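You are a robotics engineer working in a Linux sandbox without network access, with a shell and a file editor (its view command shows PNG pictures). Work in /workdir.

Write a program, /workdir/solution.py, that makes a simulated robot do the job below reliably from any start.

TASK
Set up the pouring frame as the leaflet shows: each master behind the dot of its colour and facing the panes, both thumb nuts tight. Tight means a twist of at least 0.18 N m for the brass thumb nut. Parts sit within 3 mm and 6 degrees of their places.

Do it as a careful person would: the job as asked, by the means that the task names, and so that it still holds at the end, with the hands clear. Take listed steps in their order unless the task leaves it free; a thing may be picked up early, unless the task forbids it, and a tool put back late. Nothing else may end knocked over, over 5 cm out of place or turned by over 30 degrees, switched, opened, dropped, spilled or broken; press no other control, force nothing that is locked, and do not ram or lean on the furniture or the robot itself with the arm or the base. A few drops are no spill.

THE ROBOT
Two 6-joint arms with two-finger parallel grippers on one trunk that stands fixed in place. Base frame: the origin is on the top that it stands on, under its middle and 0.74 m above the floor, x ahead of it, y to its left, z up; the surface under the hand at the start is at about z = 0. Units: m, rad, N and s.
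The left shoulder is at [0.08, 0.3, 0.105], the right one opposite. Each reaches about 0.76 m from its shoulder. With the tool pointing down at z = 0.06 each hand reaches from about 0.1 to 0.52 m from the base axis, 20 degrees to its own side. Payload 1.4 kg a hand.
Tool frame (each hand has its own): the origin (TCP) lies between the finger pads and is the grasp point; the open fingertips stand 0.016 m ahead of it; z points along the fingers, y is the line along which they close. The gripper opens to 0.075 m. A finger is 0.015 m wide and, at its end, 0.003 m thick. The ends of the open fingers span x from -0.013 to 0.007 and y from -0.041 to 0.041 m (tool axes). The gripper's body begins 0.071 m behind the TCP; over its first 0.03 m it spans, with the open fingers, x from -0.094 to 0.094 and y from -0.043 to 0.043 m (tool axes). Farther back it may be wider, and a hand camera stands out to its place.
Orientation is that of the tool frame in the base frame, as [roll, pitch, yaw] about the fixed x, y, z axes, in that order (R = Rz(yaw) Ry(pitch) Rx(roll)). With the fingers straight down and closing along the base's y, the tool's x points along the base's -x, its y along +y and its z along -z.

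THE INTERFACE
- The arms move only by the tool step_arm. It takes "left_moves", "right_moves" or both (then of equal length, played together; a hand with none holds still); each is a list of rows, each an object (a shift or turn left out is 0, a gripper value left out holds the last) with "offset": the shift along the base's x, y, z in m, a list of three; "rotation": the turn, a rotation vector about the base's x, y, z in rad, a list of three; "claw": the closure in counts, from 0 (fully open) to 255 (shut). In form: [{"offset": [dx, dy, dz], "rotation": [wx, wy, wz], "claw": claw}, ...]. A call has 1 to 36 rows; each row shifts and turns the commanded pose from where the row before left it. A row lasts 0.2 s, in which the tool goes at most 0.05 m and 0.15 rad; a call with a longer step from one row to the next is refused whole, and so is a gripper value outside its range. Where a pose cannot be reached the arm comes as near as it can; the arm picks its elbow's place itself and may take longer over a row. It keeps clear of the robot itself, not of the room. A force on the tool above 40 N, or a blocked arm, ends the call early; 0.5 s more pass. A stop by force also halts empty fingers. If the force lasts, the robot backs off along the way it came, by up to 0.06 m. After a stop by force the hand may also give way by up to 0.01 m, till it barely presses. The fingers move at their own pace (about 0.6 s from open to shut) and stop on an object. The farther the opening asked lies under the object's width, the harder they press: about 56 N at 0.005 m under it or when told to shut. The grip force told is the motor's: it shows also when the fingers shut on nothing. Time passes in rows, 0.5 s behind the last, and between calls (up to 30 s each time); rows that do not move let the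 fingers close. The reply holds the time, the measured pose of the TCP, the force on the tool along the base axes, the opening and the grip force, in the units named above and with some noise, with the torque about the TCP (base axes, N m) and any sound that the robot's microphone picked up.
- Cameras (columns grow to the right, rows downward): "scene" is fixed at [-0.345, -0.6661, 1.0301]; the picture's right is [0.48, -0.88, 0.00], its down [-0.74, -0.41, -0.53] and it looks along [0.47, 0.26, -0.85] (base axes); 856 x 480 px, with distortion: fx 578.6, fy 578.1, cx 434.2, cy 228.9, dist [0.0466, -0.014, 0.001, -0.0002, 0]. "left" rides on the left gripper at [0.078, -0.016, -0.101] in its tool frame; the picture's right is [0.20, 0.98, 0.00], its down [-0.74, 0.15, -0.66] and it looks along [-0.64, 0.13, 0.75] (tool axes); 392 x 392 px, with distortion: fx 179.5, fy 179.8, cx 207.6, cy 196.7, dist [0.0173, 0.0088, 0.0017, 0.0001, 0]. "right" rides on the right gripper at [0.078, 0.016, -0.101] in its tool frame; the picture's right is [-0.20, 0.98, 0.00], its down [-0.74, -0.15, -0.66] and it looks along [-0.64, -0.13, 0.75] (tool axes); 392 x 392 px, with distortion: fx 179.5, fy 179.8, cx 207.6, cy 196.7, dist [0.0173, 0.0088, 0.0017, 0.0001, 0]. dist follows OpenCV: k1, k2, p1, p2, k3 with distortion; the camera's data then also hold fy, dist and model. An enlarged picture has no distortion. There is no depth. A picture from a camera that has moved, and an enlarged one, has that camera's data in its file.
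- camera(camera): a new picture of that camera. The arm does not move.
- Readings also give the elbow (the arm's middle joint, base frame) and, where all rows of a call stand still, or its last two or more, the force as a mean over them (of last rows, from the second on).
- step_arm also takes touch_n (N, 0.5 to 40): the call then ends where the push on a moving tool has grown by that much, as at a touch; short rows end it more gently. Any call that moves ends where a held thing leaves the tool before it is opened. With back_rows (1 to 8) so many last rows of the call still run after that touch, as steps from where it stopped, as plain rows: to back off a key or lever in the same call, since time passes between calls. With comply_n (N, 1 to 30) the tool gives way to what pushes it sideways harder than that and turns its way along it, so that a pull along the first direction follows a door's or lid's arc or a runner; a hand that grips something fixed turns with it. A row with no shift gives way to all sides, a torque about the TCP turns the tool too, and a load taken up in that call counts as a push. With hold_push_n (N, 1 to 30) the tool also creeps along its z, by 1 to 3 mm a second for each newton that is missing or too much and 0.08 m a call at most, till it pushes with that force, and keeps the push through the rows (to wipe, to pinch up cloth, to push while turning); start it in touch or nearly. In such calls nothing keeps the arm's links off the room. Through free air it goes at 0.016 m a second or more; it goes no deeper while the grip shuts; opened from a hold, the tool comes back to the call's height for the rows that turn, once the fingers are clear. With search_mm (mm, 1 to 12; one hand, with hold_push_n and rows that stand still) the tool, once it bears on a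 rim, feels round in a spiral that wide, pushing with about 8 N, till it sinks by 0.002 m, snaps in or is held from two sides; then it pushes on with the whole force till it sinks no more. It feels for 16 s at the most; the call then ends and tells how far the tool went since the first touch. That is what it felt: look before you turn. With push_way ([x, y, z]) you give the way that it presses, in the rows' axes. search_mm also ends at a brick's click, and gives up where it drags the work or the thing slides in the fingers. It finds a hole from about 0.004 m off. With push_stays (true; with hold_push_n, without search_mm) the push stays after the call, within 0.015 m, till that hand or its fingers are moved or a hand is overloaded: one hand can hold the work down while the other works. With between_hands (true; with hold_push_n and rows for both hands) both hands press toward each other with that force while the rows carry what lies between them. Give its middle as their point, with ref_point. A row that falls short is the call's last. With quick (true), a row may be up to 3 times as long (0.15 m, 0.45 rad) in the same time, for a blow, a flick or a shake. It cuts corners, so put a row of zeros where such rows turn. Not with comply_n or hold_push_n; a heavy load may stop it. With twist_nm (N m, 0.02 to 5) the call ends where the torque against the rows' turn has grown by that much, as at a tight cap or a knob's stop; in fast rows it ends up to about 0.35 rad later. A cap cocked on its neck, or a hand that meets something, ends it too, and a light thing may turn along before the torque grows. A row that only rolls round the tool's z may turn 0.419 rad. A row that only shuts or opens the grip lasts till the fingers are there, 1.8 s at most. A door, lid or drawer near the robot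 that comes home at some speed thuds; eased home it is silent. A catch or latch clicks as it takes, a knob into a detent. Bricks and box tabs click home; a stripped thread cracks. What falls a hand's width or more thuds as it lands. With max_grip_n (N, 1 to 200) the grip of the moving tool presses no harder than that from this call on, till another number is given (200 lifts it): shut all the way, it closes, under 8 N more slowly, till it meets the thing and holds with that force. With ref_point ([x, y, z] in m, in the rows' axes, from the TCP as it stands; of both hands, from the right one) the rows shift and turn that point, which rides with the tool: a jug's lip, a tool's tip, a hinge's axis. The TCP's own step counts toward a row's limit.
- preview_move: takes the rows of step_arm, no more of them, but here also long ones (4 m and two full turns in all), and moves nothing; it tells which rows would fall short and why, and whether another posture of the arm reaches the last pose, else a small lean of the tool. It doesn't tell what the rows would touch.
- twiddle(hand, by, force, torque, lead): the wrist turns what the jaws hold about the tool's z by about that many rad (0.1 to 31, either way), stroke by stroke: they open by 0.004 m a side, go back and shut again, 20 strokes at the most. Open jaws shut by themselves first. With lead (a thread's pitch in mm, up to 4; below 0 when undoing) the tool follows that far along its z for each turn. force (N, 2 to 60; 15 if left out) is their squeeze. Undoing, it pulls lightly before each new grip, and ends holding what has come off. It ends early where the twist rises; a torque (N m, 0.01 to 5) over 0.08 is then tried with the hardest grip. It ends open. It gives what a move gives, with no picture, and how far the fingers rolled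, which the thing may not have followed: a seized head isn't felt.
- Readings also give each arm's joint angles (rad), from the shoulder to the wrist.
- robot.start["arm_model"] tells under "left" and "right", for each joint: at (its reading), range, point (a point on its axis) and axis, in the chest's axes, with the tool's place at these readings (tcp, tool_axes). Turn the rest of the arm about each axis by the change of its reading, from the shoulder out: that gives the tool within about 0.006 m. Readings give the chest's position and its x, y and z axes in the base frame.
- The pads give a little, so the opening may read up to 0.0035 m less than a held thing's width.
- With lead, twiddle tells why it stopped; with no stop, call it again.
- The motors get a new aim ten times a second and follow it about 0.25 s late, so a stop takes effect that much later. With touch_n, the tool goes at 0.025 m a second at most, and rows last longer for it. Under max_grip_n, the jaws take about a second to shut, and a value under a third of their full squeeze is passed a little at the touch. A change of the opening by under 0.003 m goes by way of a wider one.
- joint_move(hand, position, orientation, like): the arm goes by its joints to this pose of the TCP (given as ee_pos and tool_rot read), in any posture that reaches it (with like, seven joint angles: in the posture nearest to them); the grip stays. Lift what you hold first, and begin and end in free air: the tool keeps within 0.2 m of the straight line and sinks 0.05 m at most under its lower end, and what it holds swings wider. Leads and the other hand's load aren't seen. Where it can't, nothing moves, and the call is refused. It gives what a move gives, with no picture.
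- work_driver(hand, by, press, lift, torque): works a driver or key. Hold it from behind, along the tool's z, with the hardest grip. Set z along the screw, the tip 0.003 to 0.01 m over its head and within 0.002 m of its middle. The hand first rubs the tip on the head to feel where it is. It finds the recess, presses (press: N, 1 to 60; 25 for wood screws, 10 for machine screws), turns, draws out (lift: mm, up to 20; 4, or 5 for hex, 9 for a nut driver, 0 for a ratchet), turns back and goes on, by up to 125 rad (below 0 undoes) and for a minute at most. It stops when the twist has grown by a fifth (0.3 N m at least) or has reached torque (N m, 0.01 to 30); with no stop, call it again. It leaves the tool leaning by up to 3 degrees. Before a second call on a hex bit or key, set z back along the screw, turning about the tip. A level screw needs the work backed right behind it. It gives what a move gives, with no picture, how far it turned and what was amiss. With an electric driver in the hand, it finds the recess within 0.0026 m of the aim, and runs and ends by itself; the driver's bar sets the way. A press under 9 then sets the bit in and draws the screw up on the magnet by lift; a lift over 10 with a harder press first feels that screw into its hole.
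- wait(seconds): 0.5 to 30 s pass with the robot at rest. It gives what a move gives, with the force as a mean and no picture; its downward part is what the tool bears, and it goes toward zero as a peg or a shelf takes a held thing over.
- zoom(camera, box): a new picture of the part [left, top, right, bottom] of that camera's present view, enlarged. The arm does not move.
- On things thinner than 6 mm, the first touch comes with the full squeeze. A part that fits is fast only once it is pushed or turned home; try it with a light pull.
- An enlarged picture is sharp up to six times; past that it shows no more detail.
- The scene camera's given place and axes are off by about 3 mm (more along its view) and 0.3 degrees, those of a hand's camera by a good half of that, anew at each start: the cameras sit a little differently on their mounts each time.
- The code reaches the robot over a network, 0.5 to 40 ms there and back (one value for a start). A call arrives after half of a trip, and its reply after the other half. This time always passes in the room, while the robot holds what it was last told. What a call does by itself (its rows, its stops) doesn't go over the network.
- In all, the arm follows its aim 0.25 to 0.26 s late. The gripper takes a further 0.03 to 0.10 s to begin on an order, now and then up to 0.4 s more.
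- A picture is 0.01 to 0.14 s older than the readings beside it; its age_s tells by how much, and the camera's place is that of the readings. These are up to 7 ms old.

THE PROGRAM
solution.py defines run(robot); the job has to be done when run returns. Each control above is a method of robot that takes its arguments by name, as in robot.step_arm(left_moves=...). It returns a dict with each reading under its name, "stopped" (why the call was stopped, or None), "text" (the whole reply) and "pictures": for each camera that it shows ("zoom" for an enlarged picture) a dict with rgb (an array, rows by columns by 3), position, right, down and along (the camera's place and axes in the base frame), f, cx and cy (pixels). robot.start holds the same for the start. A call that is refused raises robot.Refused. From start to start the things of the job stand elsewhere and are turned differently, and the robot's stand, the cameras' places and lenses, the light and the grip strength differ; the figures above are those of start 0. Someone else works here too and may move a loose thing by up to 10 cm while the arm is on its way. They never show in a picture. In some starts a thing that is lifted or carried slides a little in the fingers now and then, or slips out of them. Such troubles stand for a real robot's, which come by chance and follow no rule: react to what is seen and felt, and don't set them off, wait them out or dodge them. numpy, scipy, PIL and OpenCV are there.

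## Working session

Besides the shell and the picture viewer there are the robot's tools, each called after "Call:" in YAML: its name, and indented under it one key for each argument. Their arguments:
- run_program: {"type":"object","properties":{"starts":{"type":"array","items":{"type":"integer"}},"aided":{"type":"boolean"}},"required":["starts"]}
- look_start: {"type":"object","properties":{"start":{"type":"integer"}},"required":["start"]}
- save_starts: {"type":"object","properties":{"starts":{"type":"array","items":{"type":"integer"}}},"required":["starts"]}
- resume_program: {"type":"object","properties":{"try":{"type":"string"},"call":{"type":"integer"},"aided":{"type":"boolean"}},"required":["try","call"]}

Start 0 reads:
time_s: 0.0
left_ee_pos: [0.3943, 0.2964, 0.1106]
left_tool_rot: [-3.136, -0.037, 3.142]
left_force: [0.5, 0.1, 0.4]
left_torque: [-0.02, -0.01, -0.02]
left_gripper_width: 0.0749
left_gripper_force: 0.1
left_joint angles: [0.007, 0.45, 0.0, 1.337, 1.391, 1.566, 0.007]
left_elbow: [0.1938, 0.2998, 0.344]
right_ee_pos: [0.3971, -0.2972, 0.1189]
right_tool_rot: [3.14, -0.037, 3.14]
right_force: [-0.2, 0.1, -0.3]
right_torque: [0.02, -0.02, 0.01]
right_gripper_width: 0.0751
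right_gripper_force: 0.0
right_joint angles: [0.007, 0.464, 0.0, 1.281, 1.433, 1.569, 0.009]
right_elbow: [0.2002, -0.2975, 0.3427]
chest position: [-0.0001, -0.0, 0.1049]
chest axes: [[1.0, 0.0, 0.0], [0.0, 1.0, 0.0], [0.0, 0.0, 1.0]]
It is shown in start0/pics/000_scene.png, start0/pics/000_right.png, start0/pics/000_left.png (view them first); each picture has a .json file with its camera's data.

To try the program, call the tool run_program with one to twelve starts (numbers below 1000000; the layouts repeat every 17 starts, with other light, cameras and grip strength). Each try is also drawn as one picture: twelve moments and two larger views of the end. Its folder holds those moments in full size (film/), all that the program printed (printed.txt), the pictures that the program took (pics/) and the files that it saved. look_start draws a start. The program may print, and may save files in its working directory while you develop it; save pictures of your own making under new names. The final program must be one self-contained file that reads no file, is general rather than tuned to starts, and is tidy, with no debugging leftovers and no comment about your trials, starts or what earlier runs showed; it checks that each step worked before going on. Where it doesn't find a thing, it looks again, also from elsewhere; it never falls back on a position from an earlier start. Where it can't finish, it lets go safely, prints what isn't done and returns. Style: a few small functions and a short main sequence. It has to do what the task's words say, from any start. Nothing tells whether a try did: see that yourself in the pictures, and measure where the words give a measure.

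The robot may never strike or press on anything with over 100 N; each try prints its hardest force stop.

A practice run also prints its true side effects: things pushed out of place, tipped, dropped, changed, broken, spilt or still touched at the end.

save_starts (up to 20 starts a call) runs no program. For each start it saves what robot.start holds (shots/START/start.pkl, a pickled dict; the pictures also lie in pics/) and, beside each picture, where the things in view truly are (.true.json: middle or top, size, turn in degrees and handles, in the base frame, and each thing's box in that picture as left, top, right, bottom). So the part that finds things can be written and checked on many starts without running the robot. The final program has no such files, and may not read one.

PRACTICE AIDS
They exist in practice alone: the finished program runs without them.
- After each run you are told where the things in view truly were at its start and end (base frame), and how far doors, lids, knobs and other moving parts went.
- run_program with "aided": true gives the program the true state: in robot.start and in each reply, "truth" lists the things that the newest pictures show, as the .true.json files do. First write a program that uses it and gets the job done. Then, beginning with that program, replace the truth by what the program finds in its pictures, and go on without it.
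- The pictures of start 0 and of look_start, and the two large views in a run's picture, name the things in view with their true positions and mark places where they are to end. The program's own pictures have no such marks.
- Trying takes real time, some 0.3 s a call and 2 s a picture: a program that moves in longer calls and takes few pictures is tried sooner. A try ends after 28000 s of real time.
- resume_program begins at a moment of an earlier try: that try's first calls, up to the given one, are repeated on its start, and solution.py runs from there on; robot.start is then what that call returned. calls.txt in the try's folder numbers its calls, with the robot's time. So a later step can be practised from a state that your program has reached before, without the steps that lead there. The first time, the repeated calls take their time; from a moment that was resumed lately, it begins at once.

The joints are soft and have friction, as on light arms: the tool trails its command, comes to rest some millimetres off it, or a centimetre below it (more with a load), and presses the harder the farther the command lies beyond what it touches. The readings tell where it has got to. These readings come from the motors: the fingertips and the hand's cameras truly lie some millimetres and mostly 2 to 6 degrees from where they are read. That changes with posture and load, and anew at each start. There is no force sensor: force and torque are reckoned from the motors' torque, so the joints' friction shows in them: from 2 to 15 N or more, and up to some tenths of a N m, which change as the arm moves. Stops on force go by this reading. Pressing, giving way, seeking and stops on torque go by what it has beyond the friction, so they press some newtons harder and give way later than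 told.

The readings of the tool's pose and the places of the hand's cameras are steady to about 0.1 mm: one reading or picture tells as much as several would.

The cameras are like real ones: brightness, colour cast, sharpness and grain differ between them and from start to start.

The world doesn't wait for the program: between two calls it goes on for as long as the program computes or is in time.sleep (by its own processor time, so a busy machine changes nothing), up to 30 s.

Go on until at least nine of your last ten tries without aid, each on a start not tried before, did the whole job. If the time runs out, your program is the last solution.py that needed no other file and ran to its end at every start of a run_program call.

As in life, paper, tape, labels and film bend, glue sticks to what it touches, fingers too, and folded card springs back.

```bash
cd /workdir; ls -laR . | head -50; for f in start0/pics/*.json; do echo $f; cat $f; echo; done; nproc; python3 -c "import cv2, scipy, numpy, sys; print(cv2.__version__, scipy.__version__, numpy.__version__, sys.version)"
```

```text
.:
total 16
drwxr-xr-x  4 agent agent 4096 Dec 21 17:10 .
drwxr-xr-x 22 root  root  4096 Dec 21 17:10 ..
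drwxr-xr-x  2 agent agent 4096 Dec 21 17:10 pics
drwxr-xr-x  3 agent agent 4096 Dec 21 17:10 start0

./pics:
total 8
drwxr-xr-x 2 agent agent 4096 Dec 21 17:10 .
drwxr-xr-x 4 agent agent 4096 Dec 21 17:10 ..

./start0:
total 12
drwxr-xr-x 3 agent agent 4096 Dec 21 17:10 .
drwxr-xr-x 4 agent agent 4096 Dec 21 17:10 ..
drwxr-xr-x 2 agent agent 4096 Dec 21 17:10 pics

./start0/pics:
total 976
drwxr-xr-x 2 agent agent   4096 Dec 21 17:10 .
drwxr-xr-x 3 agent agent   4096 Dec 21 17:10 ..
-rw-r--r-- 1 agent agent    273 Jan  1  1970 000_left.json
-rw-r--r-- 1 agent agent 182369 Jan  1  1970 000_left.png
-rw-r--r-- 1 agent agent    277 Jan  1  1970 000_right.json
-rw-r--r-- 1 agent agent 193846 Jan  1  1970 000_right.png
-rw-r--r-- 1 agent agent    273 Jan  1  1970 000_scene.json
-rw-r--r-- 1 agent agent 594879 Jan  1  1970 000_scene.png
start0/pics/000_left.json
{"position": [0.32, 0.2798, 0.2146], "right": [-0.2029, 0.9792, 0.0025], "down": [0.7626, 0.1564, 0.6277], "along": [0.6143, 0.1292, -0.7785], "f": 179.5, "cx": 207.6, "cy": 196.7, "fy": 179.8, "dist": [0.0173, 0.0088, 0.0017, 0.0001, 0], "model": "radial", "age_s": 0.021}
start0/pics/000_right.json
{"position": [0.3228, -0.2813, 0.2231], "right": [0.2043, 0.9789, -0.0075], "down": [0.7629, -0.1545, 0.6277], "along": [0.6133, -0.134, -0.7784], "f": 179.5, "cx": 207.6, "cy": 196.7, "fy": 179.8, "dist": [0.0173, 0.0088, 0.0017, 0.0001, 0], "model": "radial", "age_s": 0.033}
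start0/pics/000_scene.json
{"position": [-0.345, -0.6661, 1.0301], "right": [0.484, -0.8751, 0.0], "down": [-0.7403, -0.4095, -0.5332], "along": [0.4666, 0.2581, -0.846], "f": 578.6, "cx": 434.2, "cy": 228.9, "fy": 578.1, "dist": [0.0466, -0.014, 0.001, -0.0002, 0], "model": "radial", "age_s": 0.05}
2
4.12.0 1.16.1 2.3.5 3.13.15 (main, Aug  5 2026, 12:25:43) [GCC 15.3.0]
```

View /workdir/start0/pics/000_scene.png

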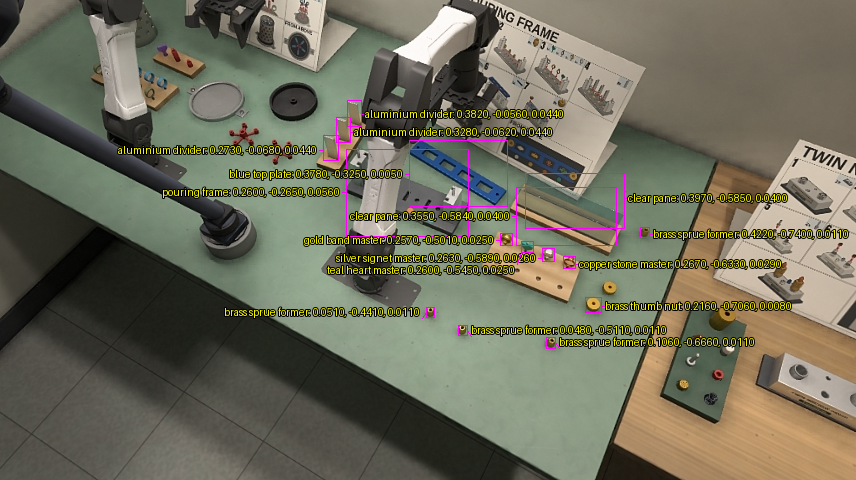

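View /workdir/start0/pics/000_right.png

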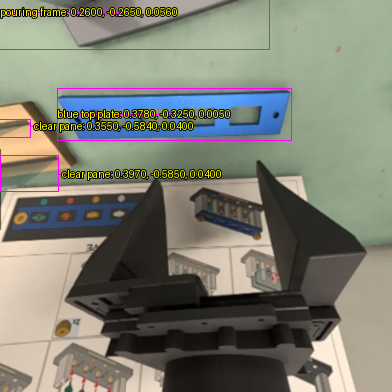

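View /workdir/start0/pics/000_left.png

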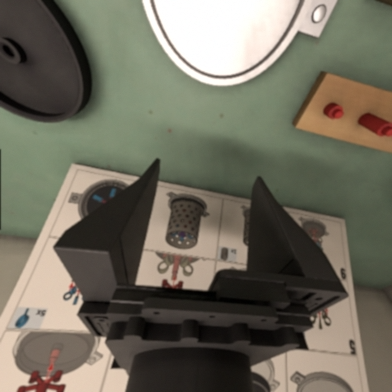

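Call:
save_starts:
  starts: [0,1,2,3,4,5,6,7,8,9,10,11,12,13,14,15,16]

```text
shots/0: start.pkl, pics/000_scene.true.json, pics/000_right.true.json, pics/000_left.true.json
shots/1: start.pkl, pics/000_scene.true.json, pics/000_right.true.json, pics/000_left.true.json
shots/2: start.pkl, pics/000_scene.true.json, pics/000_right.true.json, pics/000_left.true.json
shots/3: start.pkl, pics/000_scene.true.json, pics/000_right.true.json, pics/000_left.true.json
shots/4: start.pkl, pics/000_scene.true.json, pics/000_right.true.json, pics/000_left.true.json
shots/5: start.pkl, pics/000_scene.true.json, pics/000_right.true.json, pics/000_left.true.json
shots/6: start.pkl, pics/000_scene.true.json, pics/000_right.true.json, pics/000_left.true.json
shots/7: start.pkl, pics/000_scene.true.json, pics/000_right.true.json, pics/000_left.true.json
shots/8: start.pkl, pics/000_scene.true.json, pics/000_right.true.json, pics/000_left.true.json
shots/9: start.pkl, pics/000_scene.true.json, pics/000_right.true.json, pics/000_left.true.json
shots/10: start.pkl, pics/000_scene.true.json, pics/000_right.true.json, pics/000_left.true.json
shots/11: start.pkl, pics/000_scene.true.json, pics/000_right.true.json, pics/000_left.true.json
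shots/12: start.pkl, pics/000_scene.true.json, pics/000_right.true.json, pics/000_left.true.json
shots/13: start.pkl, pics/000_scene.true.json, pics/000_right.true.json, pics/000_left.true.json
shots/14: start.pkl, pics/000_scene.true.json, pics/000_right.true.json, pics/000_left.true.json
shots/15: start.pkl, pics/000_scene.true.json, pics/000_right.true.json, pics/000_left.true.json
shots/16: start.pkl, pics/000_scene.true.json, pics/000_right.true.json, pics/000_left.true.json
```

Call:
look_start:
  start: 1

```text
time_s: 0.0
left_ee_pos: [0.3968, 0.2966, 0.1096]
left_tool_rot: [-3.135, -0.026, 3.142]
left_force: [-0.8, -0.6, -0.4]
left_torque: [0.01, -0.03, 0.01]
left_gripper_width: 0.0748
left_gripper_force: 0.0
left_joint angles: [0.007, 0.45, 0.0, 1.337, 1.381, 1.564, 0.007]
left_elbow: [0.1971, 0.2974, 0.345]
right_ee_pos: [0.3977, -0.2966, 0.1175]
right_tool_rot: [3.138, -0.036, 3.138]
right_force: [0.2, 0.8, -0.2]
right_torque: [0.01, 0.01, 0.03]
right_gripper_width: 0.075
right_gripper_force: 0.1
right_joint angles: [0.007, 0.466, 0.0, 1.286, 1.428, 1.567, 0.01]
right_elbow: [0.2001, -0.299, 0.3431]
chest position: [0.0001, -0.0002, 0.1049]
chest axes: [[1.0, 0.0, 0.0], [0.0, 1.0, 0.0], [0.0, 0.0, 1.0]]
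pictures: runs/002_start1/pics/000_scene.png, runs/002_start1/pics/000_right.png, runs/002_start1/pics/000_left.png
```

```bash
cd /workdir; cat shots/0/pics/000_scene.true.json; echo; python3 -c "
import pickle
d=pickle.load(open('shots/0/start.pkl','rb'))
for k,v in d.items():
    if k=='pictures':
        for c,p in v.items(): print(c,{a:(b if a!='rgb' else b.shape) for a,b in p.items()})
    else: print(k,v)
"
```

```text
{"time_s": 0.0, "things": [{"name": "pouring frame", "centre": [0.26, -0.265, 0.056], "size": [0.256, 0.084, 0.112], "yaw": -87.0, "tilt": 0, "foot_top_z": [0.0, 0.112], "box": [346, 149, 468, 236]}, {"name": "brass sprue former", "centre": [0.051, -0.441, 0.011], "size": [0.016, 0.016, 0.022], "yaw": -60.0, "tilt": 0, "foot_top_z": [0.0, 0.022], "box": [426, 307, 434, 317]}, {"name": "silver signet master", "centre": [0.263, -0.589, 0.026], "size": [0.023, 0.011, 0.041], "yaw": -86.0, "tilt": 0, "foot_top_z": [0.005, 0.046], "box": [542, 248, 554, 261]}, {"name": "brass sprue former", "centre": [0.106, -0.666, 0.011], "size": [0.016, 0.016, 0.022], "yaw": 41.0, "tilt": 0, "foot_top_z": [0.0, 0.022], "box": [546, 337, 555, 348]}, {"name": "gold band master", "centre": [0.257, -0.501, 0.025], "size": [0.023, 0.009, 0.04], "yaw": -86.0, "tilt": 0, "foot_top_z": [0.005, 0.045], "box": [500, 233, 512, 245]}, {"name": "brass sprue former", "centre": [0.422, -0.74, 0.011], "size": [0.016, 0.016, 0.022], "yaw": -14.0, "tilt": 0, "foot_top_z": [0.0, 0.022], "box": [640, 227, 649, 237]}, {"name": "copper stone master", "centre": [0.267, -0.633, 0.029], "size": [0.023, 0.01, 0.047], "yaw": -86.0, "tilt": 0, "foot_top_z": [0.005, 0.052], "box": [563, 256, 575, 268]}, {"name": "brass sprue former", "centre": [0.048, -0.511, 0.011], "size": [0.016, 0.016, 0.022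], "yaw": -15.0, "tilt": 0, "foot_top_z": [0.0, 0.022], "box": [458, 325, 467, 335]}, {"name": "teal heart master", "centre": [0.26, -0.545, 0.025], "size": [0.026, 0.006, 0.039], "yaw": -86.0, "tilt": 0, "foot_top_z": [0.005, 0.044], "box": [521, 241, 533, 252]}, {"name": "aluminium divider", "centre": [0.273, -0.068, 0.044], "size": [0.006, 0.024, 0.08], "yaw": 6.0, "tilt": 0, "foot_top_z": [0.004, 0.084], "box": [323, 135, 338, 160]}, {"name": "aluminium divider", "centre": [0.328, -0.062, 0.044], "size": [0.006, 0.024, 0.08], "yaw": 6.0, "tilt": 0, "foot_top_z": [0.004, 0.084], "box": [336, 117, 350, 142]}, {"name": "aluminium divider", "centre": [0.382, -0.056, 0.044], "size": [0.006, 0.024, 0.08], "yaw": 6.0, "tilt": 0, "foot_top_z": [0.004, 0.084], "box": [347, 100, 361, 126]}, {"name": "clear pane", "centre": [0.355, -0.584, 0.04], "size": [0.206, 0.004, 0.07], "yaw": -90.0, "tilt": 0, "foot_top_z": [0.005, 0.075], "box": [516, 187, 616, 245]}, {"name": "clear pane", "centre": [0.397, -0.585, 0.04], "size": [0.206, 0.004, 0.07], "yaw": -90.0, "tilt": 0, "foot_top_z": [0.005, 0.075], "box": [525, 173, 624, 228]}, {"name": "blue top plate", "centre": [0.378, -0.325, 0.005], "size": [0.238, 0.044, 0.01], "yaw": -98.0, "tilt": 0, "foot_top_z": [0.0, 0.01], "box": [409, 140, 507, 206]}, {"name": "brass thumb nut", "centre": [0.216, -0.706, 0.008], "size": [0.026, 0.026, 0.016], "yaw": -89.0, "tilt": 0, "foot_top_z": [0.0, 0.016], "box": [585, 297, 601, 312]}]}
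stopped None
text time_s: 0.0
left_ee_pos: [0.3943, 0.2964, 0.1106]
left_tool_rot: [-3.136, -0.037, 3.142]
left_force: [0.5, 0.1, 0.4]
left_torque: [-0.02, -0.01, -0.02]
left_gripper_width: 0.0749
left_gripper_force: 0.1
left_joint angles: [0.007, 0.45, 0.0, 1.337, 1.391, 1.566, 0.007]
left_elbow: [0.1938, 0.2998, 0.344]
right_ee_pos: [0.3971, -0.2972, 0.1189]
right_tool_rot: [3.14, -0.037, 3.14]
right_force: [-0.2, 0.1, -0.3]
right_torque: [0.02, -0.02, 0.01]
right_gripper_width: 0.0751
right_gripper_force: 0.0
right_joint angles: [0.007, 0.464, 0.0, 1.281, 1.433, 1.569, 0.009]
right_elbow: [0.2002, -0.2975, 0.3427]
chest position: [-0.0001, -0.0, 0.1049]
chest axes: [[1.0, 0.0, 0.0], [0.0, 1.0, 0.0], [0.0, 0.0, 1.0]]
time_s 0.0
left_ee_pos [0.3943, 0.2964, 0.1106]
left_tool_rot [-3.136, -0.037, 3.142]
left_force [0.5, 0.1, 0.4]
left_torque [-0.02, -0.01, -0.02]
left_gripper_width 0.0749
left_gripper_force 0.1
left_joint angles [0.007, 0.45, 0.0, 1.337, 1.391, 1.566, 0.007]
left_elbow [0.1938, 0.2998, 0.344]
right_ee_pos [0.3971, -0.2972, 0.1189]
right_tool_rot [3.14, -0.037, 3.14]
right_force [-0.2, 0.1, -0.3]
right_torque [0.02, -0.02, 0.01]
right_gripper_width 0.0751
right_gripper_force 0.0
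right_joint angles [0.007, 0.464, 0.0, 1.281, 1.433, 1.569, 0.009]
right_elbow [0.2002, -0.2975, 0.3427]
chest position [-0.0001, -0.0, 0.1049]
chest axes [[1.0, 0.0, 0.0], [0.0, 1.0, 0.0], [0.0, 0.0, 1.0]]
scene {'position': array([-0.345 , -0.6661,  1.0301]), 'right': array([ 0.484 , -0.8751,  0.    ]), 'down': array([-0.7403, -0.4095, -0.5332]), 'along': array([ 0.4666,  0.2581, -0.846 ]), 'f': 578.6, 'cx': 434.2, 'cy': 228.9, 'fy': 578.1, 'dist': array([ 0.0466, -0.014 ,  0.001 , -0.0002,  0.    ]), 'model': 'radial', 'age_s': 0.05, 'rgb': (480, 856, 3)}
right {'position': array([ 0.3228, -0.2813,  0.2231]), 'right': array([ 0.2043,  0.9789, -0.0075]), 'down': array([ 0.7629, -0.1545,  0.6277]), 'along': array([ 0.6133, -0.134 , -0.7784]), 'f': 179.5, 'cx': 207.6, 'cy': 196.7, 'fy': 179.8, 'dist': array([0.0173, 0.0088, 0.0017, 0.0001, 0.    ]), 'model': 'radial', 'age_s': 0.033, 'rgb': (392, 392, 3)}
left {'position': array([0.32  , 0.2798, 0.2146]), 'right': array([-0.2029,  0.9792,  0.0025]), 'down': array([0.7626, 0.1564, 0.6277]), 'along': array([ 0.6143,  0.1292, -0.7785]), 'f': 179.5, 'cx': 207.6, 'cy': 196.7, 'fy': 179.8, 'dist': array([0.0173, 0.0088, 0.0017, 0.0001, 0.    ]), 'model': 'radial', 'age_s': 0.021, 'rgb': (392, 392, 3)}
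arm_model {'left': {'at': [0.00733, 0.44977, 0.0, 1.33657, 1.39155, 1.56608, 0.00698], 'range': [[-2.58309, 3.01942], [-1.53589, 2.05949], [0.0, 0.0], [0.03491, 3.05433], [-1.53589, 1.53589], [0.03491, 3.10669], [-2.05949, 2.05949]], 'point': [[0.06, 0.3, -0.0409], [0.08, 0.2998, 0.0], [0.08, 0.2998, 0.0], [0.1948, 0.299, 0.2378], [0.4469, 0.2971, 0.244], [0.4837, 0.2969, 0.1686], [0.443, 0.297, 0.1348]], 'axis': [[0.0, 0.0, -1.0], [0.0074, 1.0, 0.0], [0.0, 0.0, 0.0], [0.0074, 1.0, 0.0], [0.0074, 1.0, 0.0], [0.9993, -0.0074, -0.0362], [0.0362, 0.0045, 0.9993]], 'slides': [False, False, False, False, False, False, False], 'tcp': [0.3943, 0.2964, 0.0055], 'tool_axes': [[-0.9993, 0.0003, 0.0362], [0.0002, 1.0, -0.0045], [-0.0362, -0.0045, -0.9993]]}, 'right': {'at': [0.00646, 0.46461, 0.0, 1.28177, 1.43222, 1.56905, 0.00838], 'range': [[-2.58309, 3.01942], [-1.53589, 2.05949], [0.0, 0.0], [0.03491, 3.05433], [-1.53589, 1.53589], [0.03491, 3.10669], [-2.05949, 2.05949]], 'point': [[0.06, -0.3, -0.0409], [0.08, -0.2998, 0.0], [0.08, -0.2998, 0.0], [0.1983, -0.2991, 0.2361], [0.45, -0.2974, 0.2523], [0.4867, -0.2972, 0.1769], [0.4459, -0.2974, 0.1431]], 'axis': [[0.0, 0.0, 1.0], [-0.0065, 1.0, 0.0], [0.0, 0.0, 0.0], [-0.0065, 1.0, 0.0], [-0.0065, 1.0, 0.0], [-0.9993, -0.0065, 0.037], [-0.037, 0.0016, -0.9993]], 'slides': [False, False, False, False, False, False, False], 'tcp': [0.3971, -0.2971, 0.0138], 'tool_axes': [[-0.9993, 0.0019, 0.037], [0.002, 1.0, 0.0015], [-0.037, 0.0016, -0.9993]]}}
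```

View /workdir/runs/002_start1/pics/000_scene.png

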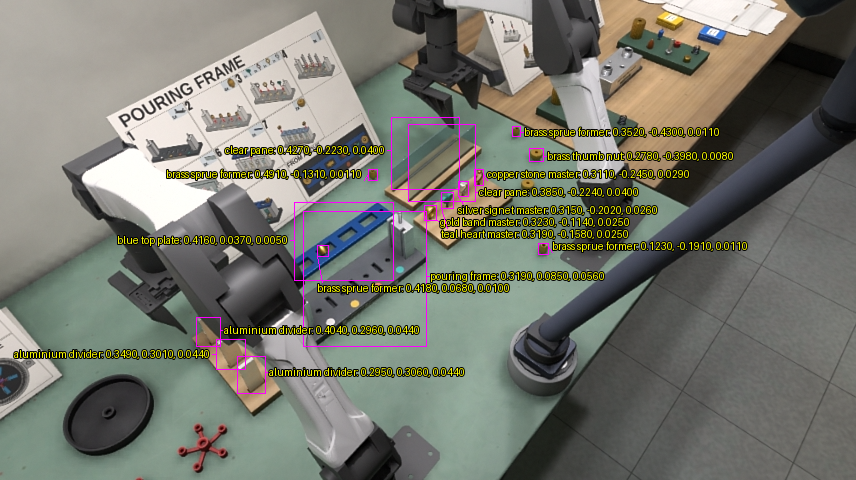

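View /workdir/shots/0/pics/000_scene.png

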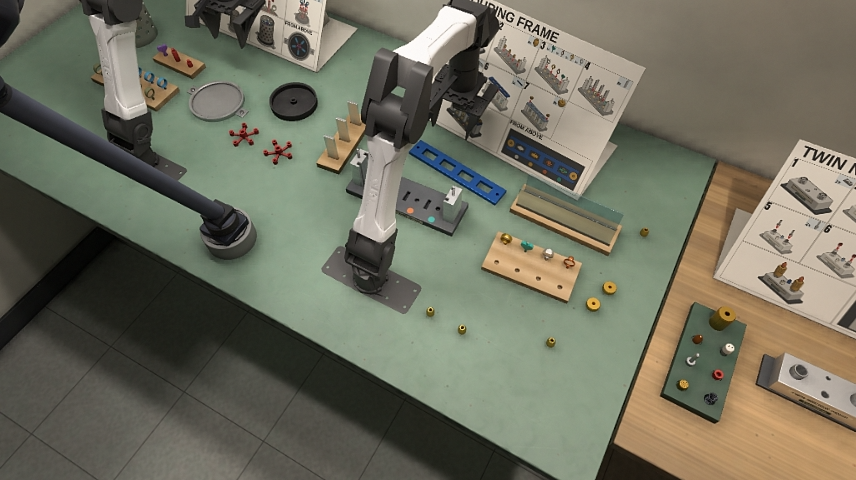

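```bash
cd /workdir; mkdir -p dev/v; cat > dev/list.py <<'E'
import json,pickle,numpy as np
for s in range(17):
    d=pickle.load(open(f'shots/{s}/start.pkl','rb'))
    p=d['pictures']['scene']
    print('==',s,'cam',p['position'],p['along'],p['f'],p['rgb'].shape, 'L',d['left_ee_pos'],'R',d['right_ee_pos'], d['pictures']['right']['f'],d['pictures']['right']['rgb'].shape)
    th={}
    for c in ['scene','left','right']:
        for t in json.load(open(f'shots/{s}/pics/000_{c}.true.json'))['things']:
            th[(t['name'],tuple(t['centre']))]=t
    out={}
    for k in sorted(th):
        t=th[k]; out.setdefault(t['name'],[]).append('(%.3f,%.3f,%.3f|%d%s)'%(*t['centre'],t['yaw'],' T%d'%t['tilt'] if t['tilt'] else ''))
    print('; '.join(k.split()[-2][:4]+k.split()[-1][:4]+' '+''.join(v) for k,v in out.items()))
E
python3 dev/list.py
python3 -c "
import cv2,numpy as np
for g in range(3):
    ims=[cv2.imread(f'shots/{s}/pics/000_scene.png') for s in range(g*6,min(17,g*6+6))]
    for i,im in enumerate(ims): cv2.putText(im,str(g*6+i),(10,30),0,1,(0,0,255),2)
    while len(ims)<6: ims.append(ims[0]*0)
    cv2.imwrite(f'dev/v/all{g}.jpg',np.vstack([np.hstack(ims[i:i+2]) for i in (0,2,4)]))
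"
```

```text
== 0 cam [-0.345  -0.6661  1.0301] [ 0.4666  0.2581 -0.846 ] 578.6 (480, 856, 3) L [0.3943, 0.2964, 0.1106] R [0.3971, -0.2972, 0.1189] 179.5 (392, 392, 3)
alumdivi (0.273,-0.068,0.044|6)(0.328,-0.062,0.044|6)(0.382,-0.056,0.044|6); topplat (0.378,-0.325,0.005|-98); spruform (0.048,-0.511,0.011|-15)(0.051,-0.441,0.011|-60)(0.106,-0.666,0.011|41)(0.422,-0.740,0.011|-14); thumnut (0.216,-0.706,0.008|-89); cleapane (0.355,-0.584,0.040|-90)(0.397,-0.585,0.040|-90); stonmast (0.267,-0.633,0.029|-86); bandmast (0.257,-0.501,0.025|-86); pourfram (0.260,-0.265,0.056|-87); signmast (0.263,-0.589,0.026|-86); hearmast (0.260,-0.545,0.025|-86)
== 1 cam [-0.1582  0.4267  0.8038] [ 0.4369 -0.5029 -0.7458] 573.8 (480, 856, 3) L [0.3968, 0.2966, 0.1096] R [0.3977, -0.2966, 0.1175] 179.5 (392, 392, 3)
alumdivi (0.295,0.306,0.044|-5)(0.349,0.301,0.044|-5)(0.404,0.296,0.044|-5); topplat (0.416,0.037,0.005|-93); spruform (0.123,-0.191,0.011|-151)(0.352,-0.430,0.011|116)(0.418,0.068,0.010|-24 T47)(0.491,-0.131,0.011|92); thumnut (0.278,-0.398,0.008|-67); cleapane (0.385,-0.224,0.040|-88)(0.427,-0.223,0.040|-88); stonmast (0.311,-0.245,0.029|-95); bandmast (0.323,-0.114,0.025|-95); pourfram (0.319,0.085,0.056|-94); signmast (0.315,-0.202,0.026|-95); hearmast (0.319,-0.158,0.025|-95)
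== 2 cam [-0.2445 -0.6994  0.983 ] [ 0.4145  0.6185 -0.6676] 666.1 (480, 856, 3) L [0.3969, 0.2967, 0.1099] R [0.3973, -0.2964, 0.1183] 179.5 (392, 392, 3)
alumdivi (0.300,0.391,0.044|4)(0.355,0.395,0.044|4)(0.410,0.399,0.044|4); topplat (0.460,0.182,0.005|-90); spruform (0.078,-0.093,0.011|-65)(0.109,0.024,0.011|-154)(0.259,0.034,0.011|39)(0.314,0.030,0.011|122); thumnut (0.200,-0.166,0.008|-74)(0.386,-0.250,0.008|-51); cleapane (0.404,-0.101,0.040|-72)(0.444,-0.088,0.040|-72); diviboar (0.355,0.395,0.008|-86); bandmast (0.316,-0.029,0.025|-90); pourfram (0.339,0.187,0.056|-90); hearmast (0.316,-0.073,0.025|-90)
== 3 cam [-0.029   0.5038  0.8461] [ 0.3444 -0.5096 -0.7884] 532.9 (480, 856, 3) L [0.3979, 0.2961, 0.1253] R [0.3994, -0.2974, 0.126] 179.5 (392, 392, 3)
alumdivi (0.254,0.296,0.044|-18)(0.306,0.279,0.044|-18)(0.358,0.262,0.044|-18); topplat (0.432,0.038,0.005|-88); spruform (0.119,-0.136,0.011|-43)(0.323,-0.410,0.011|168)(0.408,-0.428,0.011|30)(0.531,-0.251,0.011|89); thumnut (0.238,-0.367,0.008|64); cleapane (0.397,-0.213,0.040|-87)(0.439,-0.210,0.040|-87); stonmast (0.317,-0.276,0.029|-90); bandmast (0.317,-0.144,0.025|-90); pourfram (0.331,0.064,0.056|-95); signmast (0.317,-0.232,0.026|-90); hearmast (0.317,-0.188,0.025|-90)
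== 4 cam [-0.2227 -0.491   0.7813] [ 0.461   0.5887 -0.6641] 574.0 (480, 856, 3) L [0.3959, 0.2964, 0.1126] R [0.3954, -0.2969, 0.1212] 179.5 (392, 392, 3)
alumdivi (0.341,0.390,0.044|-11)(0.395,0.380,0.044|-11)(0.449,0.369,0.044|-11); topplat (0.468,0.189,0.005|-89); spruform (0.130,-0.090,0.011|-171)(0.165,0.092,0.011|-11)(0.240,0.110,0.011|-81)(0.519,-0.187,0.011|146); thumnut (0.131,-0.157,0.008|-117); cleapane (0.388,-0.100,0.040|-94)(0.430,-0.104,0.040|-94); stonmast (0.319,-0.145,0.029|-85); bandmast (0.308,-0.014,0.025|-85); pourfram (0.346,0.177,0.056|-95); signmast (0.315,-0.101,0.026|-85); hearmast (0.312,-0.057,0.025|-85)
== 5 cam [0.0497 0.509  0.9439] [ 0.2066 -0.5228 -0.827 ] 617.3 (480, 856, 3) L [0.3956, 0.2963, 0.1104] R [0.3972, -0.2965, 0.1183] 179.5 (392, 392, 3)
alumdivi (0.305,0.234,0.044|-2)(0.360,0.232,0.044|-2); topplat (0.470,0.238,0.005|84); spruform (0.174,0.054,0.011|-148)(0.334,-0.313,0.011|119)(0.445,0.014,0.011|-34)(0.489,-0.321,0.011|100); thumnut (0.155,-0.213,0.008|144)(0.323,-0.390,0.008|-90); cleapane (0.454,-0.179,0.040|-86)(0.496,-0.177,0.040|-86); stonmast (0.295,-0.263,0.029|-97); bandmast (0.311,-0.132,0.025|-97); pourfram (0.290,0.046,0.056|-88); signmast (0.300,-0.220,0.026|-97); hearmast (0.306,-0.176,0.025|-97)
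== 6 cam [0.0591 0.0571 1.0297] [ 0.2118 -0.0412 -0.9764] 588.9 (480, 856, 3) L [0.3979, 0.297, 0.1039] R [0.3964, -0.2969, 0.1195] 179.5 (392, 392, 3)
alumdivi (0.279,0.283,0.044|5)(0.334,0.288,0.044|5)(0.388,0.293,0.044|5); topplat (0.447,0.070,0.005|-90); spruform (0.120,-0.137,0.011|-31)(0.140,-0.232,0.011|-148)(0.207,-0.063,0.011|-109)(0.395,0.052,0.011|115); thumnut (0.269,-0.330,0.008|-117); cleapane (0.428,-0.221,0.040|-85)(0.469,-0.218,0.040|-85); stonmast (0.335,-0.268,0.029|-88); bandmast (0.329,-0.136,0.025|-88); pourfram (0.312,0.089,0.056|-87); signmast (0.333,-0.224,0.026|-88); hearmast (0.331,-0.180,0.025|-88)
== 7 cam [-0.169   0.6553  1.1465] [ 0.3655 -0.4788 -0.7983] 666.1 (480, 856, 3) L [0.3926, 0.2971, 0.111] R [0.3972, -0.2967, 0.1181] 179.5 (392, 392, 3)
alumdivi (0.250,0.308,0.044|-6)(0.304,0.303,0.044|-6)(0.359,0.297,0.044|-6); topplat (0.427,0.064,0.005|-84); spruform (0.254,0.110,0.011|16)(0.320,-0.383,0.011|94)(0.494,0.001,0.011|-124)(0.540,-0.267,0.011|72); thumnut (0.278,-0.323,0.008|-16); cleapane (0.394,-0.189,0.040|-98)(0.436,-0.196,0.040|-98); stonmast (0.213,-0.241,0.029|-97); bandmast (0.229,-0.110,0.025|-97); pourfram (0.322,0.076,0.056|-90); signmast (0.219,-0.197,0.026|-97); hearmast (0.224,-0.154,0.025|-97)
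== 8 cam [-0.1949 -0.4938  0.6844] [ 0.5018  0.6176 -0.6055] 553.9 (480, 856, 3) L [0.3985, 0.2964, 0.1086] R [0.3978, -0.2966, 0.1171] 179.5 (392, 392, 3)
alumdivi (0.260,0.393,0.044|8)(0.314,0.401,0.044|8)(0.369,0.408,0.044|8); topplat (0.447,0.170,0.005|-90); spruform (0.122,-0.054,0.011|-81)(0.242,0.134,0.011|8)(0.244,0.038,0.011|54)(0.398,0.066,0.011|82); thumnut (0.282,-0.282,0.008|-106); cleapane (0.398,-0.135,0.040|-94)(0.440,-0.138,0.040|-94); stonmast (0.331,-0.163,0.029|-90); bandmast (0.331,-0.031,0.025|-90); pourfram (0.322,0.177,0.056|-92); signmast (0.331,-0.119,0.026|-90); hearmast (0.331,-0.075,0.025|-90)
== 9 cam [-0.0673  0.5116  0.8382] [ 0.3441 -0.5862 -0.7335] 666.1 (480, 856, 3) L [0.396, 0.2967, 0.1118] R [0.3947, -0.2965, 0.1205] 179.5 (392, 392, 3)
alumdivi (0.149,0.131,0.044|-32)(0.195,0.102,0.044|-32)(0.242,0.073,0.044|-32); topplat (0.470,0.038,0.005|-95); spruform (0.211,-0.070,0.011|-159)(0.271,-0.129,0.011|-107)(0.383,-0.523,0.011|-169)(0.454,-0.124,0.011|8); thumnut (0.196,-0.462,0.008|-117); cleapane (0.391,-0.322,0.040|-80)(0.432,-0.315,0.040|-80); stonmast (0.256,-0.380,0.029|-77); bandmast (0.228,-0.251,0.025|-77); pourfram (0.354,-0.017,0.056|-87); signmast (0.247,-0.337,0.026|-77); hearmast (0.237,-0.294,0.025|-77)
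== 10 cam [0.0194 0.0848 1.1057] [ 0.2497  0.0334 -0.9677] 657.7 (480, 856, 3) L [0.3986, 0.2961, 0.1123] R [0.3968, -0.2963, 0.1187] 179.5 (392, 392, 3)
alumdivi (0.203,0.408,0.044|-15)(0.256,0.394,0.044|-15)(0.309,0.379,0.044|-15); topplat (0.477,0.271,0.005|82); spruform (0.240,-0.230,0.011|-56)(0.463,0.089,0.011|168)(0.508,-0.160,0.011|-169)(0.552,-0.251,0.011|-162); thumnut (0.138,-0.225,0.008|-57); cleapane (0.382,-0.088,0.040|-86)(0.424,-0.085,0.040|-86); stonmast (0.206,-0.120,0.029|-71); bandmast (0.163,0.005,0.025|-71); pourfram (0.360,0.189,0.056|-90); signmast (0.191,-0.078,0.026|-71); hearmast (0.177,-0.037,0.025|-71)
== 11 cam [ 0.0887 -0.0331  1.0751] [ 0.1753  0.1885 -0.9663] 660.7 (480, 856, 3) L [0.3971, 0.297, 0.1099] R [0.397, -0.2967, 0.1181] 179.5 (392, 392, 3)
alumdivi (0.287,0.388,0.044|7)(0.342,0.395,0.044|7); topplat (0.455,0.197,0.005|-93); spruform (0.189,-0.026,0.011|-39)(0.254,0.218,0.011|93)(0.264,0.137,0.011|-39)(0.492,-0.081,0.011|-37); thumnut (0.268,-0.215,0.008|146)(0.331,-0.257,0.008|57); cleapane (0.397,-0.107,0.040|-92)(0.439,-0.109,0.040|-92); stonmast (0.314,-0.134,0.029|-86); bandmast (0.303,-0.002,0.025|-86); pourfram (0.346,0.172,0.056|-85); signmast (0.310,-0.090,0.026|-86); hearmast (0.307,-0.046,0.025|-86)
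== 12 cam [-0.1306  0.4033  0.875 ] [ 0.4312 -0.3658 -0.8248] 500.2 (480, 856, 3) L [0.3968, 0.2968, 0.111] R [0.3971, -0.2972, 0.1192] 179.5 (392, 392, 3)
alumdivi (0.165,0.235,0.044|-32)(0.212,0.206,0.044|-32)(0.258,0.177,0.044|-32); topplat (0.447,0.120,0.005|-90); spruform (0.203,-0.073,0.011|42)(0.262,0.109,0.011|18)(0.284,0.006,0.011|105)(0.499,0.138,0.011|51); thumnut (0.139,-0.192,0.008|-87); cleapane (0.402,-0.191,0.040|-101)(0.443,-0.199,0.040|-101); stonmast (0.316,-0.211,0.029|-90); bandmast (0.316,-0.079,0.025|-90); pourfram (0.360,0.134,0.056|-89); signmast (0.316,-0.167,0.026|-90); hearmast (0.316,-0.123,0.025|-90)
== 13 cam [-0.1773  0.4151  0.8338] [ 0.3953 -0.6796 -0.618 ] 666.1 (480, 856, 3) L [0.3973, 0.2964, 0.1098] R [0.3978, -0.2971, 0.1175] 179.5 (392, 392, 3)
alumdivi (0.272,-0.051,0.044|2)(0.327,-0.049,0.044|2)(0.382,-0.046,0.044|2); topplat (0.450,-0.232,0.005|-87); spruform (0.183,-0.348,0.011|-62)(0.192,-0.151,0.011|-21)(0.230,-0.723,0.011|-153)(0.265,-0.670,0.011|-136); thumnut (0.184,-0.652,0.008|-60); cleapane (0.409,-0.540,0.040|-93)(0.451,-0.542,0.040|-93); stonmast (0.207,-0.573,0.029|-100); bandmast (0.230,-0.443,0.025|-100); pourfram (0.302,-0.229,0.056|-100); sprubase (0.422,0.165,0.010|-90); waxrunn (0.279,0.205,0.009|-90)
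== 14 cam [-0.299  -0.5007  0.806 ] [ 0.5627  0.4751 -0.6766] 558.2 (480, 856, 3) L [0.3962, 0.2964, 0.1102] R [0.3972, -0.2971, 0.118] 179.5 (392, 392, 3)
alumdivi (0.197,0.398,0.044|-21)(0.249,0.378,0.044|-21)(0.300,0.359,0.044|-21); topplat (0.473,0.205,0.005|-91); spruform (0.061,-0.164,0.011|-115)(0.448,-0.297,0.011|174)(0.497,0.013,0.011|-115)(0.507,-0.139,0.011|-141); cleapane (0.385,-0.091,0.040|-95)(0.427,-0.095,0.040|-95); stonmast (0.298,-0.140,0.029|-93); bandmast (0.305,-0.009,0.025|-93); glannut (0.338,-0.469,0.042|-90); pourfram (0.330,0.171,0.056|-92); signmast (0.300,-0.096,0.026|-93); hearmast (0.303,-0.052,0.025|-93)
== 15 cam [0.0473 0.5566 0.8508] [ 0.1599 -0.6214 -0.767 ] 666.1 (480, 856, 3) L [0.3972, 0.2967, 0.11] R [0.3973, -0.2968, 0.1187] 179.5 (392, 392, 3)
alumdivi (0.354,0.171,0.044|7)(0.409,0.178,0.044|7)(0.463,0.185,0.044|7); topplat (0.163,-0.005,0.005|69); spruform (0.122,-0.196,0.011|-25)(0.194,-0.220,0.011|87)(0.455,-0.127,0.011|121)(0.472,-0.075,0.011|-34); thumnut (0.160,-0.411,0.008|-57); cleapane (0.400,-0.325,0.040|-94)(0.442,-0.328,0.040|-94); stonmast (0.316,-0.342,0.029|-92); bandmast (0.320,-0.210,0.025|-92); pourfram (0.357,-0.026,0.056|-87); signmast (0.317,-0.298,0.026|-92); hearmast (0.319,-0.254,0.025|-92)
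== 16 cam [-0.1294 -0.3801  0.9185] [ 0.3662  0.4915 -0.7901] 649.1 (480, 856, 3) L [0.3978, 0.2967, 0.1062] R [0.3953, -0.2969, 0.1221] 179.5 (392, 392, 3)
alumdivi (0.204,0.409,0.044|-9)(0.258,0.400,0.044|-9)(0.313,0.391,0.044|-9); topplat (0.417,0.154,0.005|-94); spruform (0.218,0.275,0.011|160)(0.294,-0.141,0.011|-108)(0.347,-0.208,0.011|-111); thumnut (0.211,-0.179,0.008|171)(0.344,-0.125,0.008|-58); cleapane (0.433,-0.108,0.040|-79)(0.475,-0.099,0.040|-79); stonmast (0.182,-0.061,0.029|-96); bandmast (0.196,0.070,0.025|-96); pourfram (0.307,0.158,0.056|-97); signmast (0.187,-0.017,0.026|-96); hearmast (0.192,0.026,0.025|-96)
```

View /workdir/dev/v/all0.jpg

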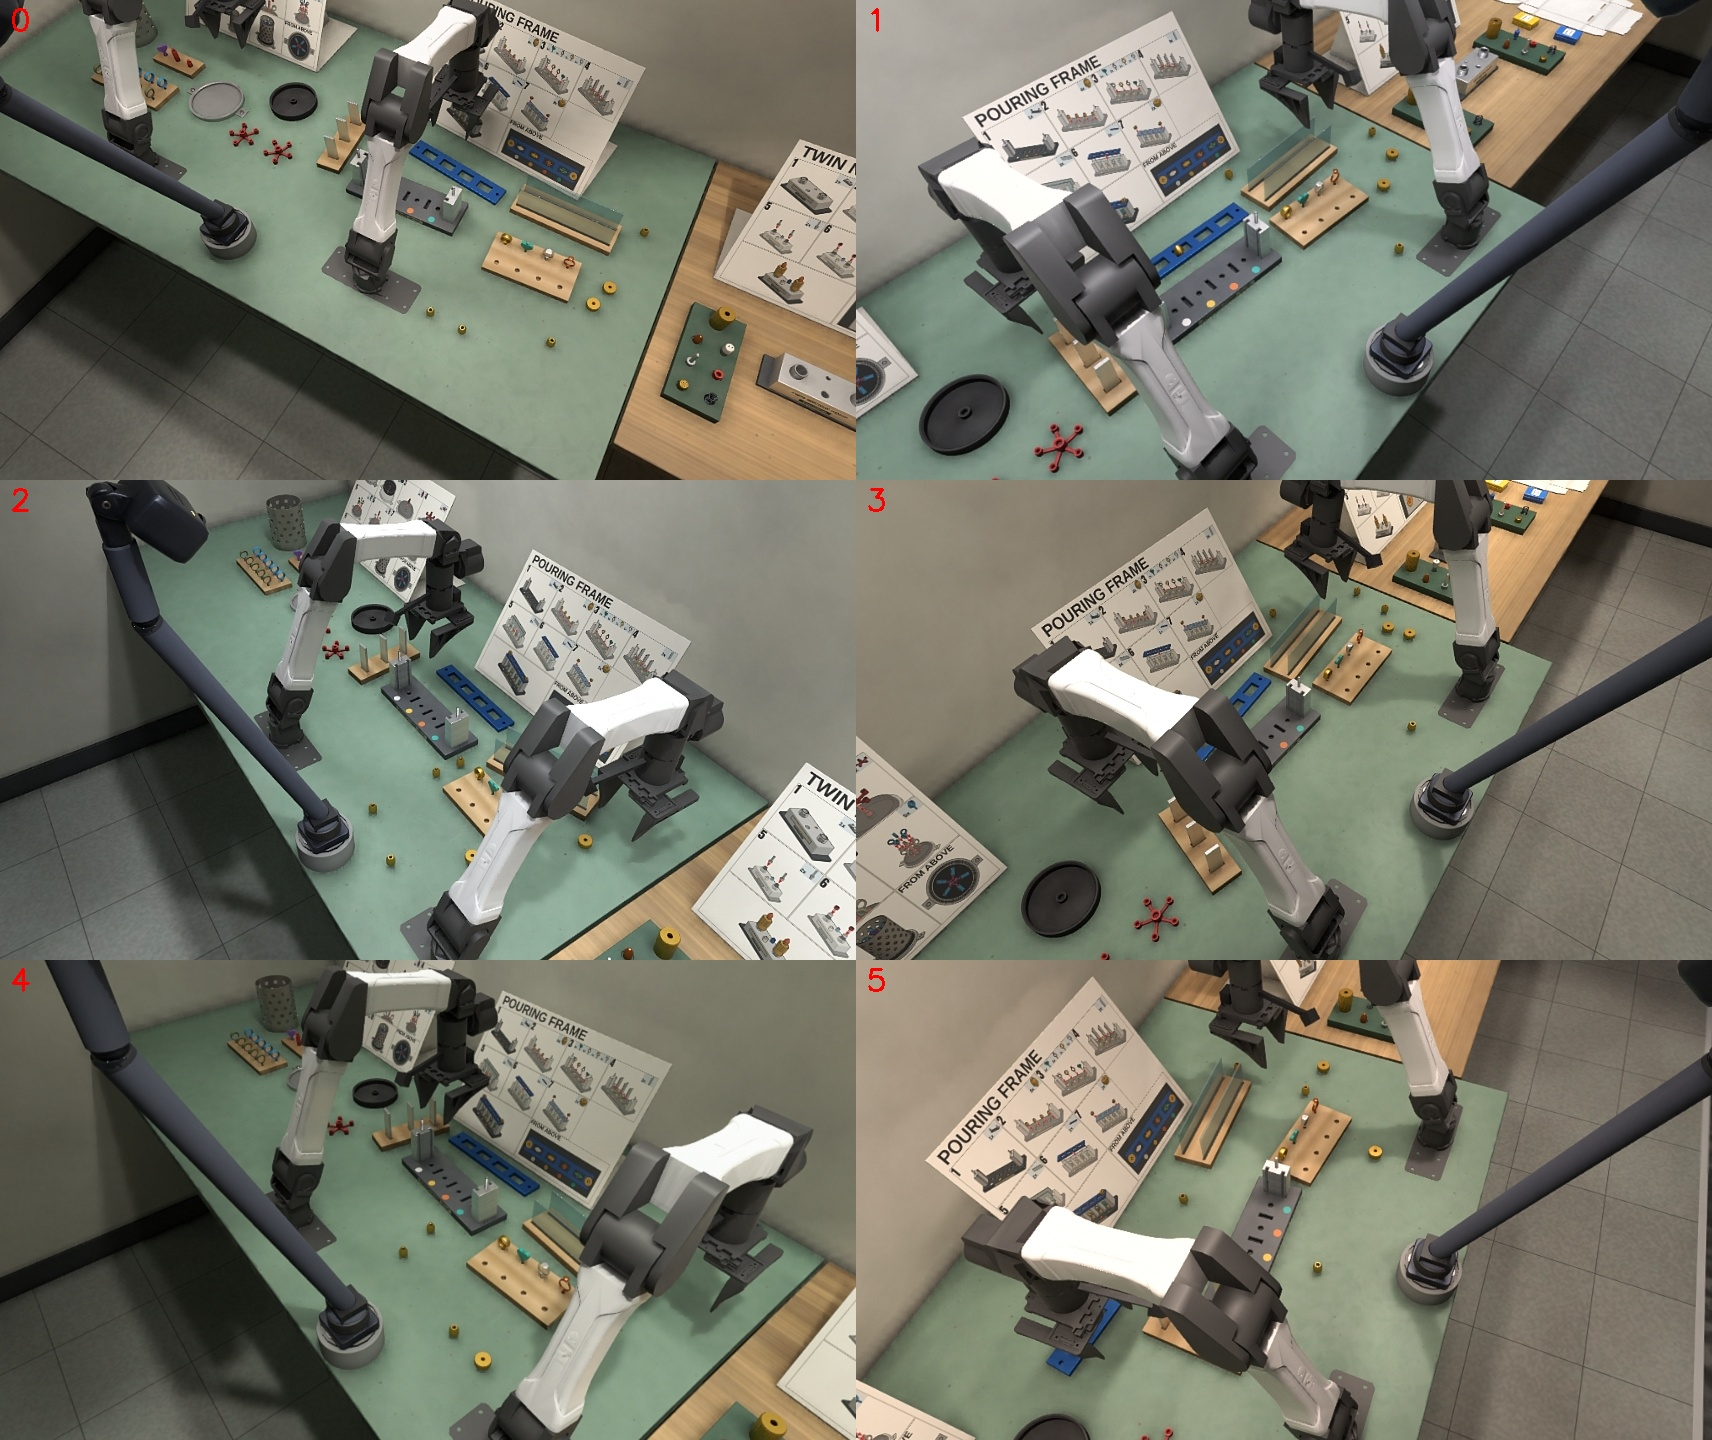

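```bash
cd /workdir; cat > solution.py <<'E'
import numpy as np, cv2
def run(robot):
    up=[{"offset":[-0.01,0,0.04]}]*3
    robot.step_arm(left_moves=up+[{"offset":[-0.02,0.04,0.0]}]*7, right_moves=up+[{"offset":[-0.02,-0.04,0.0]}]*7)
    r=robot.camera(camera="scene")
    print(r['text'])
    for box in ([100,0,400,240],[110,100,250,180],[180,60,320,140],[250,20,390,100],[130,170,270,250],[200,130,340,210],[270,110,410,200],[290,190,450,350],[380,100,540,260],[180,300,300,420]):
        r=robot.zoom(camera="scene",box=box)
        print({k:(v if k!='rgb' else v.shape) for k,v in r['pictures']['zoom'].items()}, r['time_s'] if 'time_s' in r else None)
    print(r.keys())
E
```

```text
(no output)
```

Call:
run_program:
  starts: [1]
  aided: true

```text
start 1: the program ran to its end; ended at 1 s after 12 calls; force stops 0; side effects: none; picture: runs/003_start1/film.png
truly, at the start (base frame, m): pouring frame middle [0.319, 0.085, 0.056], turned -94.0 degrees; brass sprue former middle [0.418, 0.068, 0.01], turned -24.0 degrees; silver signet master middle [0.315, -0.202, 0.026], turned -95.0 degrees; brass sprue former middle [0.352, -0.43, 0.011], turned 116.0 degrees; gold band master middle [0.323, -0.114, 0.025], turned -95.0 degrees; brass sprue former middle [0.491, -0.131, 0.011], turned 92.0 degrees; copper stone master middle [0.311, -0.245, 0.029], turned -95.0 degrees; brass sprue former middle [0.123, -0.191, 0.011], turned -151.0 degrees; teal heart master middle [0.319, -0.158, 0.025], turned -95.0 degrees; aluminium divider middle [0.295, 0.306, 0.044], turned -5.0 degrees; aluminium divider middle [0.349, 0.301, 0.044], turned -5.0 degrees; aluminium divider middle [0.404, 0.296, 0.044], turned -5.0 degrees; clear pane middle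 [0.385, -0.224, 0.04], turned -88.0 degrees; clear pane middle [0.427, -0.223, 0.04], turned -88.0 degrees; blue top plate middle [0.416, 0.037, 0.005], turned -93.0 degrees; brass thumb nut middle [0.278, -0.398, 0.008], turned -67.0 degrees
truly, at the end (base frame, m): pouring frame middle [0.319, 0.085, 0.056], turned -94.0 degrees; brass sprue former middle [0.418, 0.068, 0.01], turned -24.0 degrees; silver signet master middle [0.315, -0.202, 0.026], turned -95.0 degrees; brass sprue former middle [0.352, -0.43, 0.011], turned 116.0 degrees; gold band master middle [0.323, -0.114, 0.025], turned -95.0 degrees; brass sprue former middle [0.491, -0.131, 0.011], turned 92.0 degrees; copper stone master middle [0.311, -0.245, 0.029], turned -95.0 degrees; brass sprue former middle [0.123, -0.191, 0.011], turned -151.0 degrees; teal heart master middle [0.319, -0.158, 0.025], turned -95.0 degrees; aluminium divider middle [0.295, 0.306, 0.044], turned -5.0 degrees; aluminium divider middle [0.349, 0.301, 0.044], turned -5.0 degrees; aluminium divider middle [0.404, 0.296, 0.044], turned -5.0 degrees; clear pane middle [0.385, -0.224, 0.04], turned -88.0 degrees; clear pane middle [0.427, -0.223, 0.04], turned -88.0 degrees; blue top plate middle [0.416, 0.037, 0.005], turned -93.0 degrees; brass thumb nut middle [0.278, -0.398, 0.008], turned -67.0 degrees
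 None
{'position': array([-0.1582,  0.4267,  0.8038]), 'right': array([-0.755 , -0.6558,  0.    ]), 'down': array([-0.4891,  0.563 , -0.6662]), 'along': array([ 0.4369, -0.5029, -0.7458]), 'f': 3444.8, 'cx': 1937.4, 'cy': 770.3, 'age_s': 0.11, 'rgb': (479, 856, 3)} None
{'position': array([-0.1582,  0.4267,  0.8038]), 'right': array([-0.755 , -0.6558,  0.    ]), 'down': array([-0.4891,  0.563 , -0.6662]), 'along': array([ 0.4369, -0.5029, -0.7458]), 'f': 3437.7, 'cx': 1522.5, 'cy': 1007.9, 'age_s': 0.084, 'rgb': (479, 856, 3)} None
{'position': array([-0.1582,  0.4267,  0.8038]), 'right': array([-0.755 , -0.6558,  0.    ]), 'down': array([-0.4891,  0.563 , -0.6662]), 'along': array([ 0.4369, -0.5029, -0.7458]), 'f': 3448.4, 'cx': 1109.8, 'cy': 1250.2, 'age_s': 0.104, 'rgb': (479, 856, 3)} None
{'position': array([-0.1582,  0.4267,  0.8038]), 'right': array([-0.755 , -0.6558,  0.    ]), 'down': array([-0.4891,  0.563 , -0.6662]), 'along': array([ 0.4369, -0.5029, -0.7458]), 'f': 3448.4, 'cx': 1822.5, 'cy': 353.0, 'age_s': 0.077, 'rgb': (479, 856, 3)} None
{'position': array([-0.1582,  0.4267,  0.8038]), 'right': array([-0.755 , -0.6558,  0.    ]), 'down': array([-0.4891,  0.563 , -0.6662]), 'along': array([ 0.4369, -0.5029, -0.7458]), 'f': 3441.2, 'cx': 1406.5, 'cy': 592.3, 'age_s': 0.107, 'rgb': (479, 856, 3)} None
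{'position': array([-0.1582,  0.4267,  0.8038]), 'right': array([-0.755 , -0.6558,  0.    ]), 'down': array([-0.4891,  0.563 , -0.6662]), 'along': array([ 0.4369, -0.5029, -0.7458]), 'f': 3056.0, 'cx': 927.6, 'cy': 632.8, 'age_s': 0.081, 'rgb': (479, 856, 3)} None
{'position': array([-0.1582,  0.4267,  0.8038]), 'right': array([-0.755 , -0.6558,  0.    ]), 'down': array([-0.4891,  0.563 , -0.6662]), 'along': array([ 0.4369, -0.5029, -0.7458]), 'f': 1719.7, 'cx': 619.5, 'cy': 116.6, 'age_s': 0.055, 'rgb': (479, 856, 3)} None
{'position': array([-0.1582,  0.4267,  0.8038]), 'right': array([-0.755 , -0.6558,  0.    ]), 'down': array([-0.4891,  0.563 , -0.6662]), 'along': array([ 0.4369, -0.5029, -0.7458]), 'f': 1718.8, 'cx': 350.8, 'cy': 385.7, 'age_s': 0.085, 'rgb': (479, 856, 3)} None
{'position': array([-0.1582,  0.4267,  0.8038]), 'right': array([-0.755 , -0.6558,  0.    ]), 'down': array([-0.4891,  0.563 , -0.6662]), 'along': array([ 0.4369, -0.5029, -0.7458]), 'f': 2305.4, 'cx': 1201.3, 'cy': -282.9, 'age_s': 0.058, 'rgb': (479, 856, 3)} None
dict_keys(['stopped', 'text', '4.02 times; it has an f, cx and cy of its own', 'truth', 'pictures'])
```

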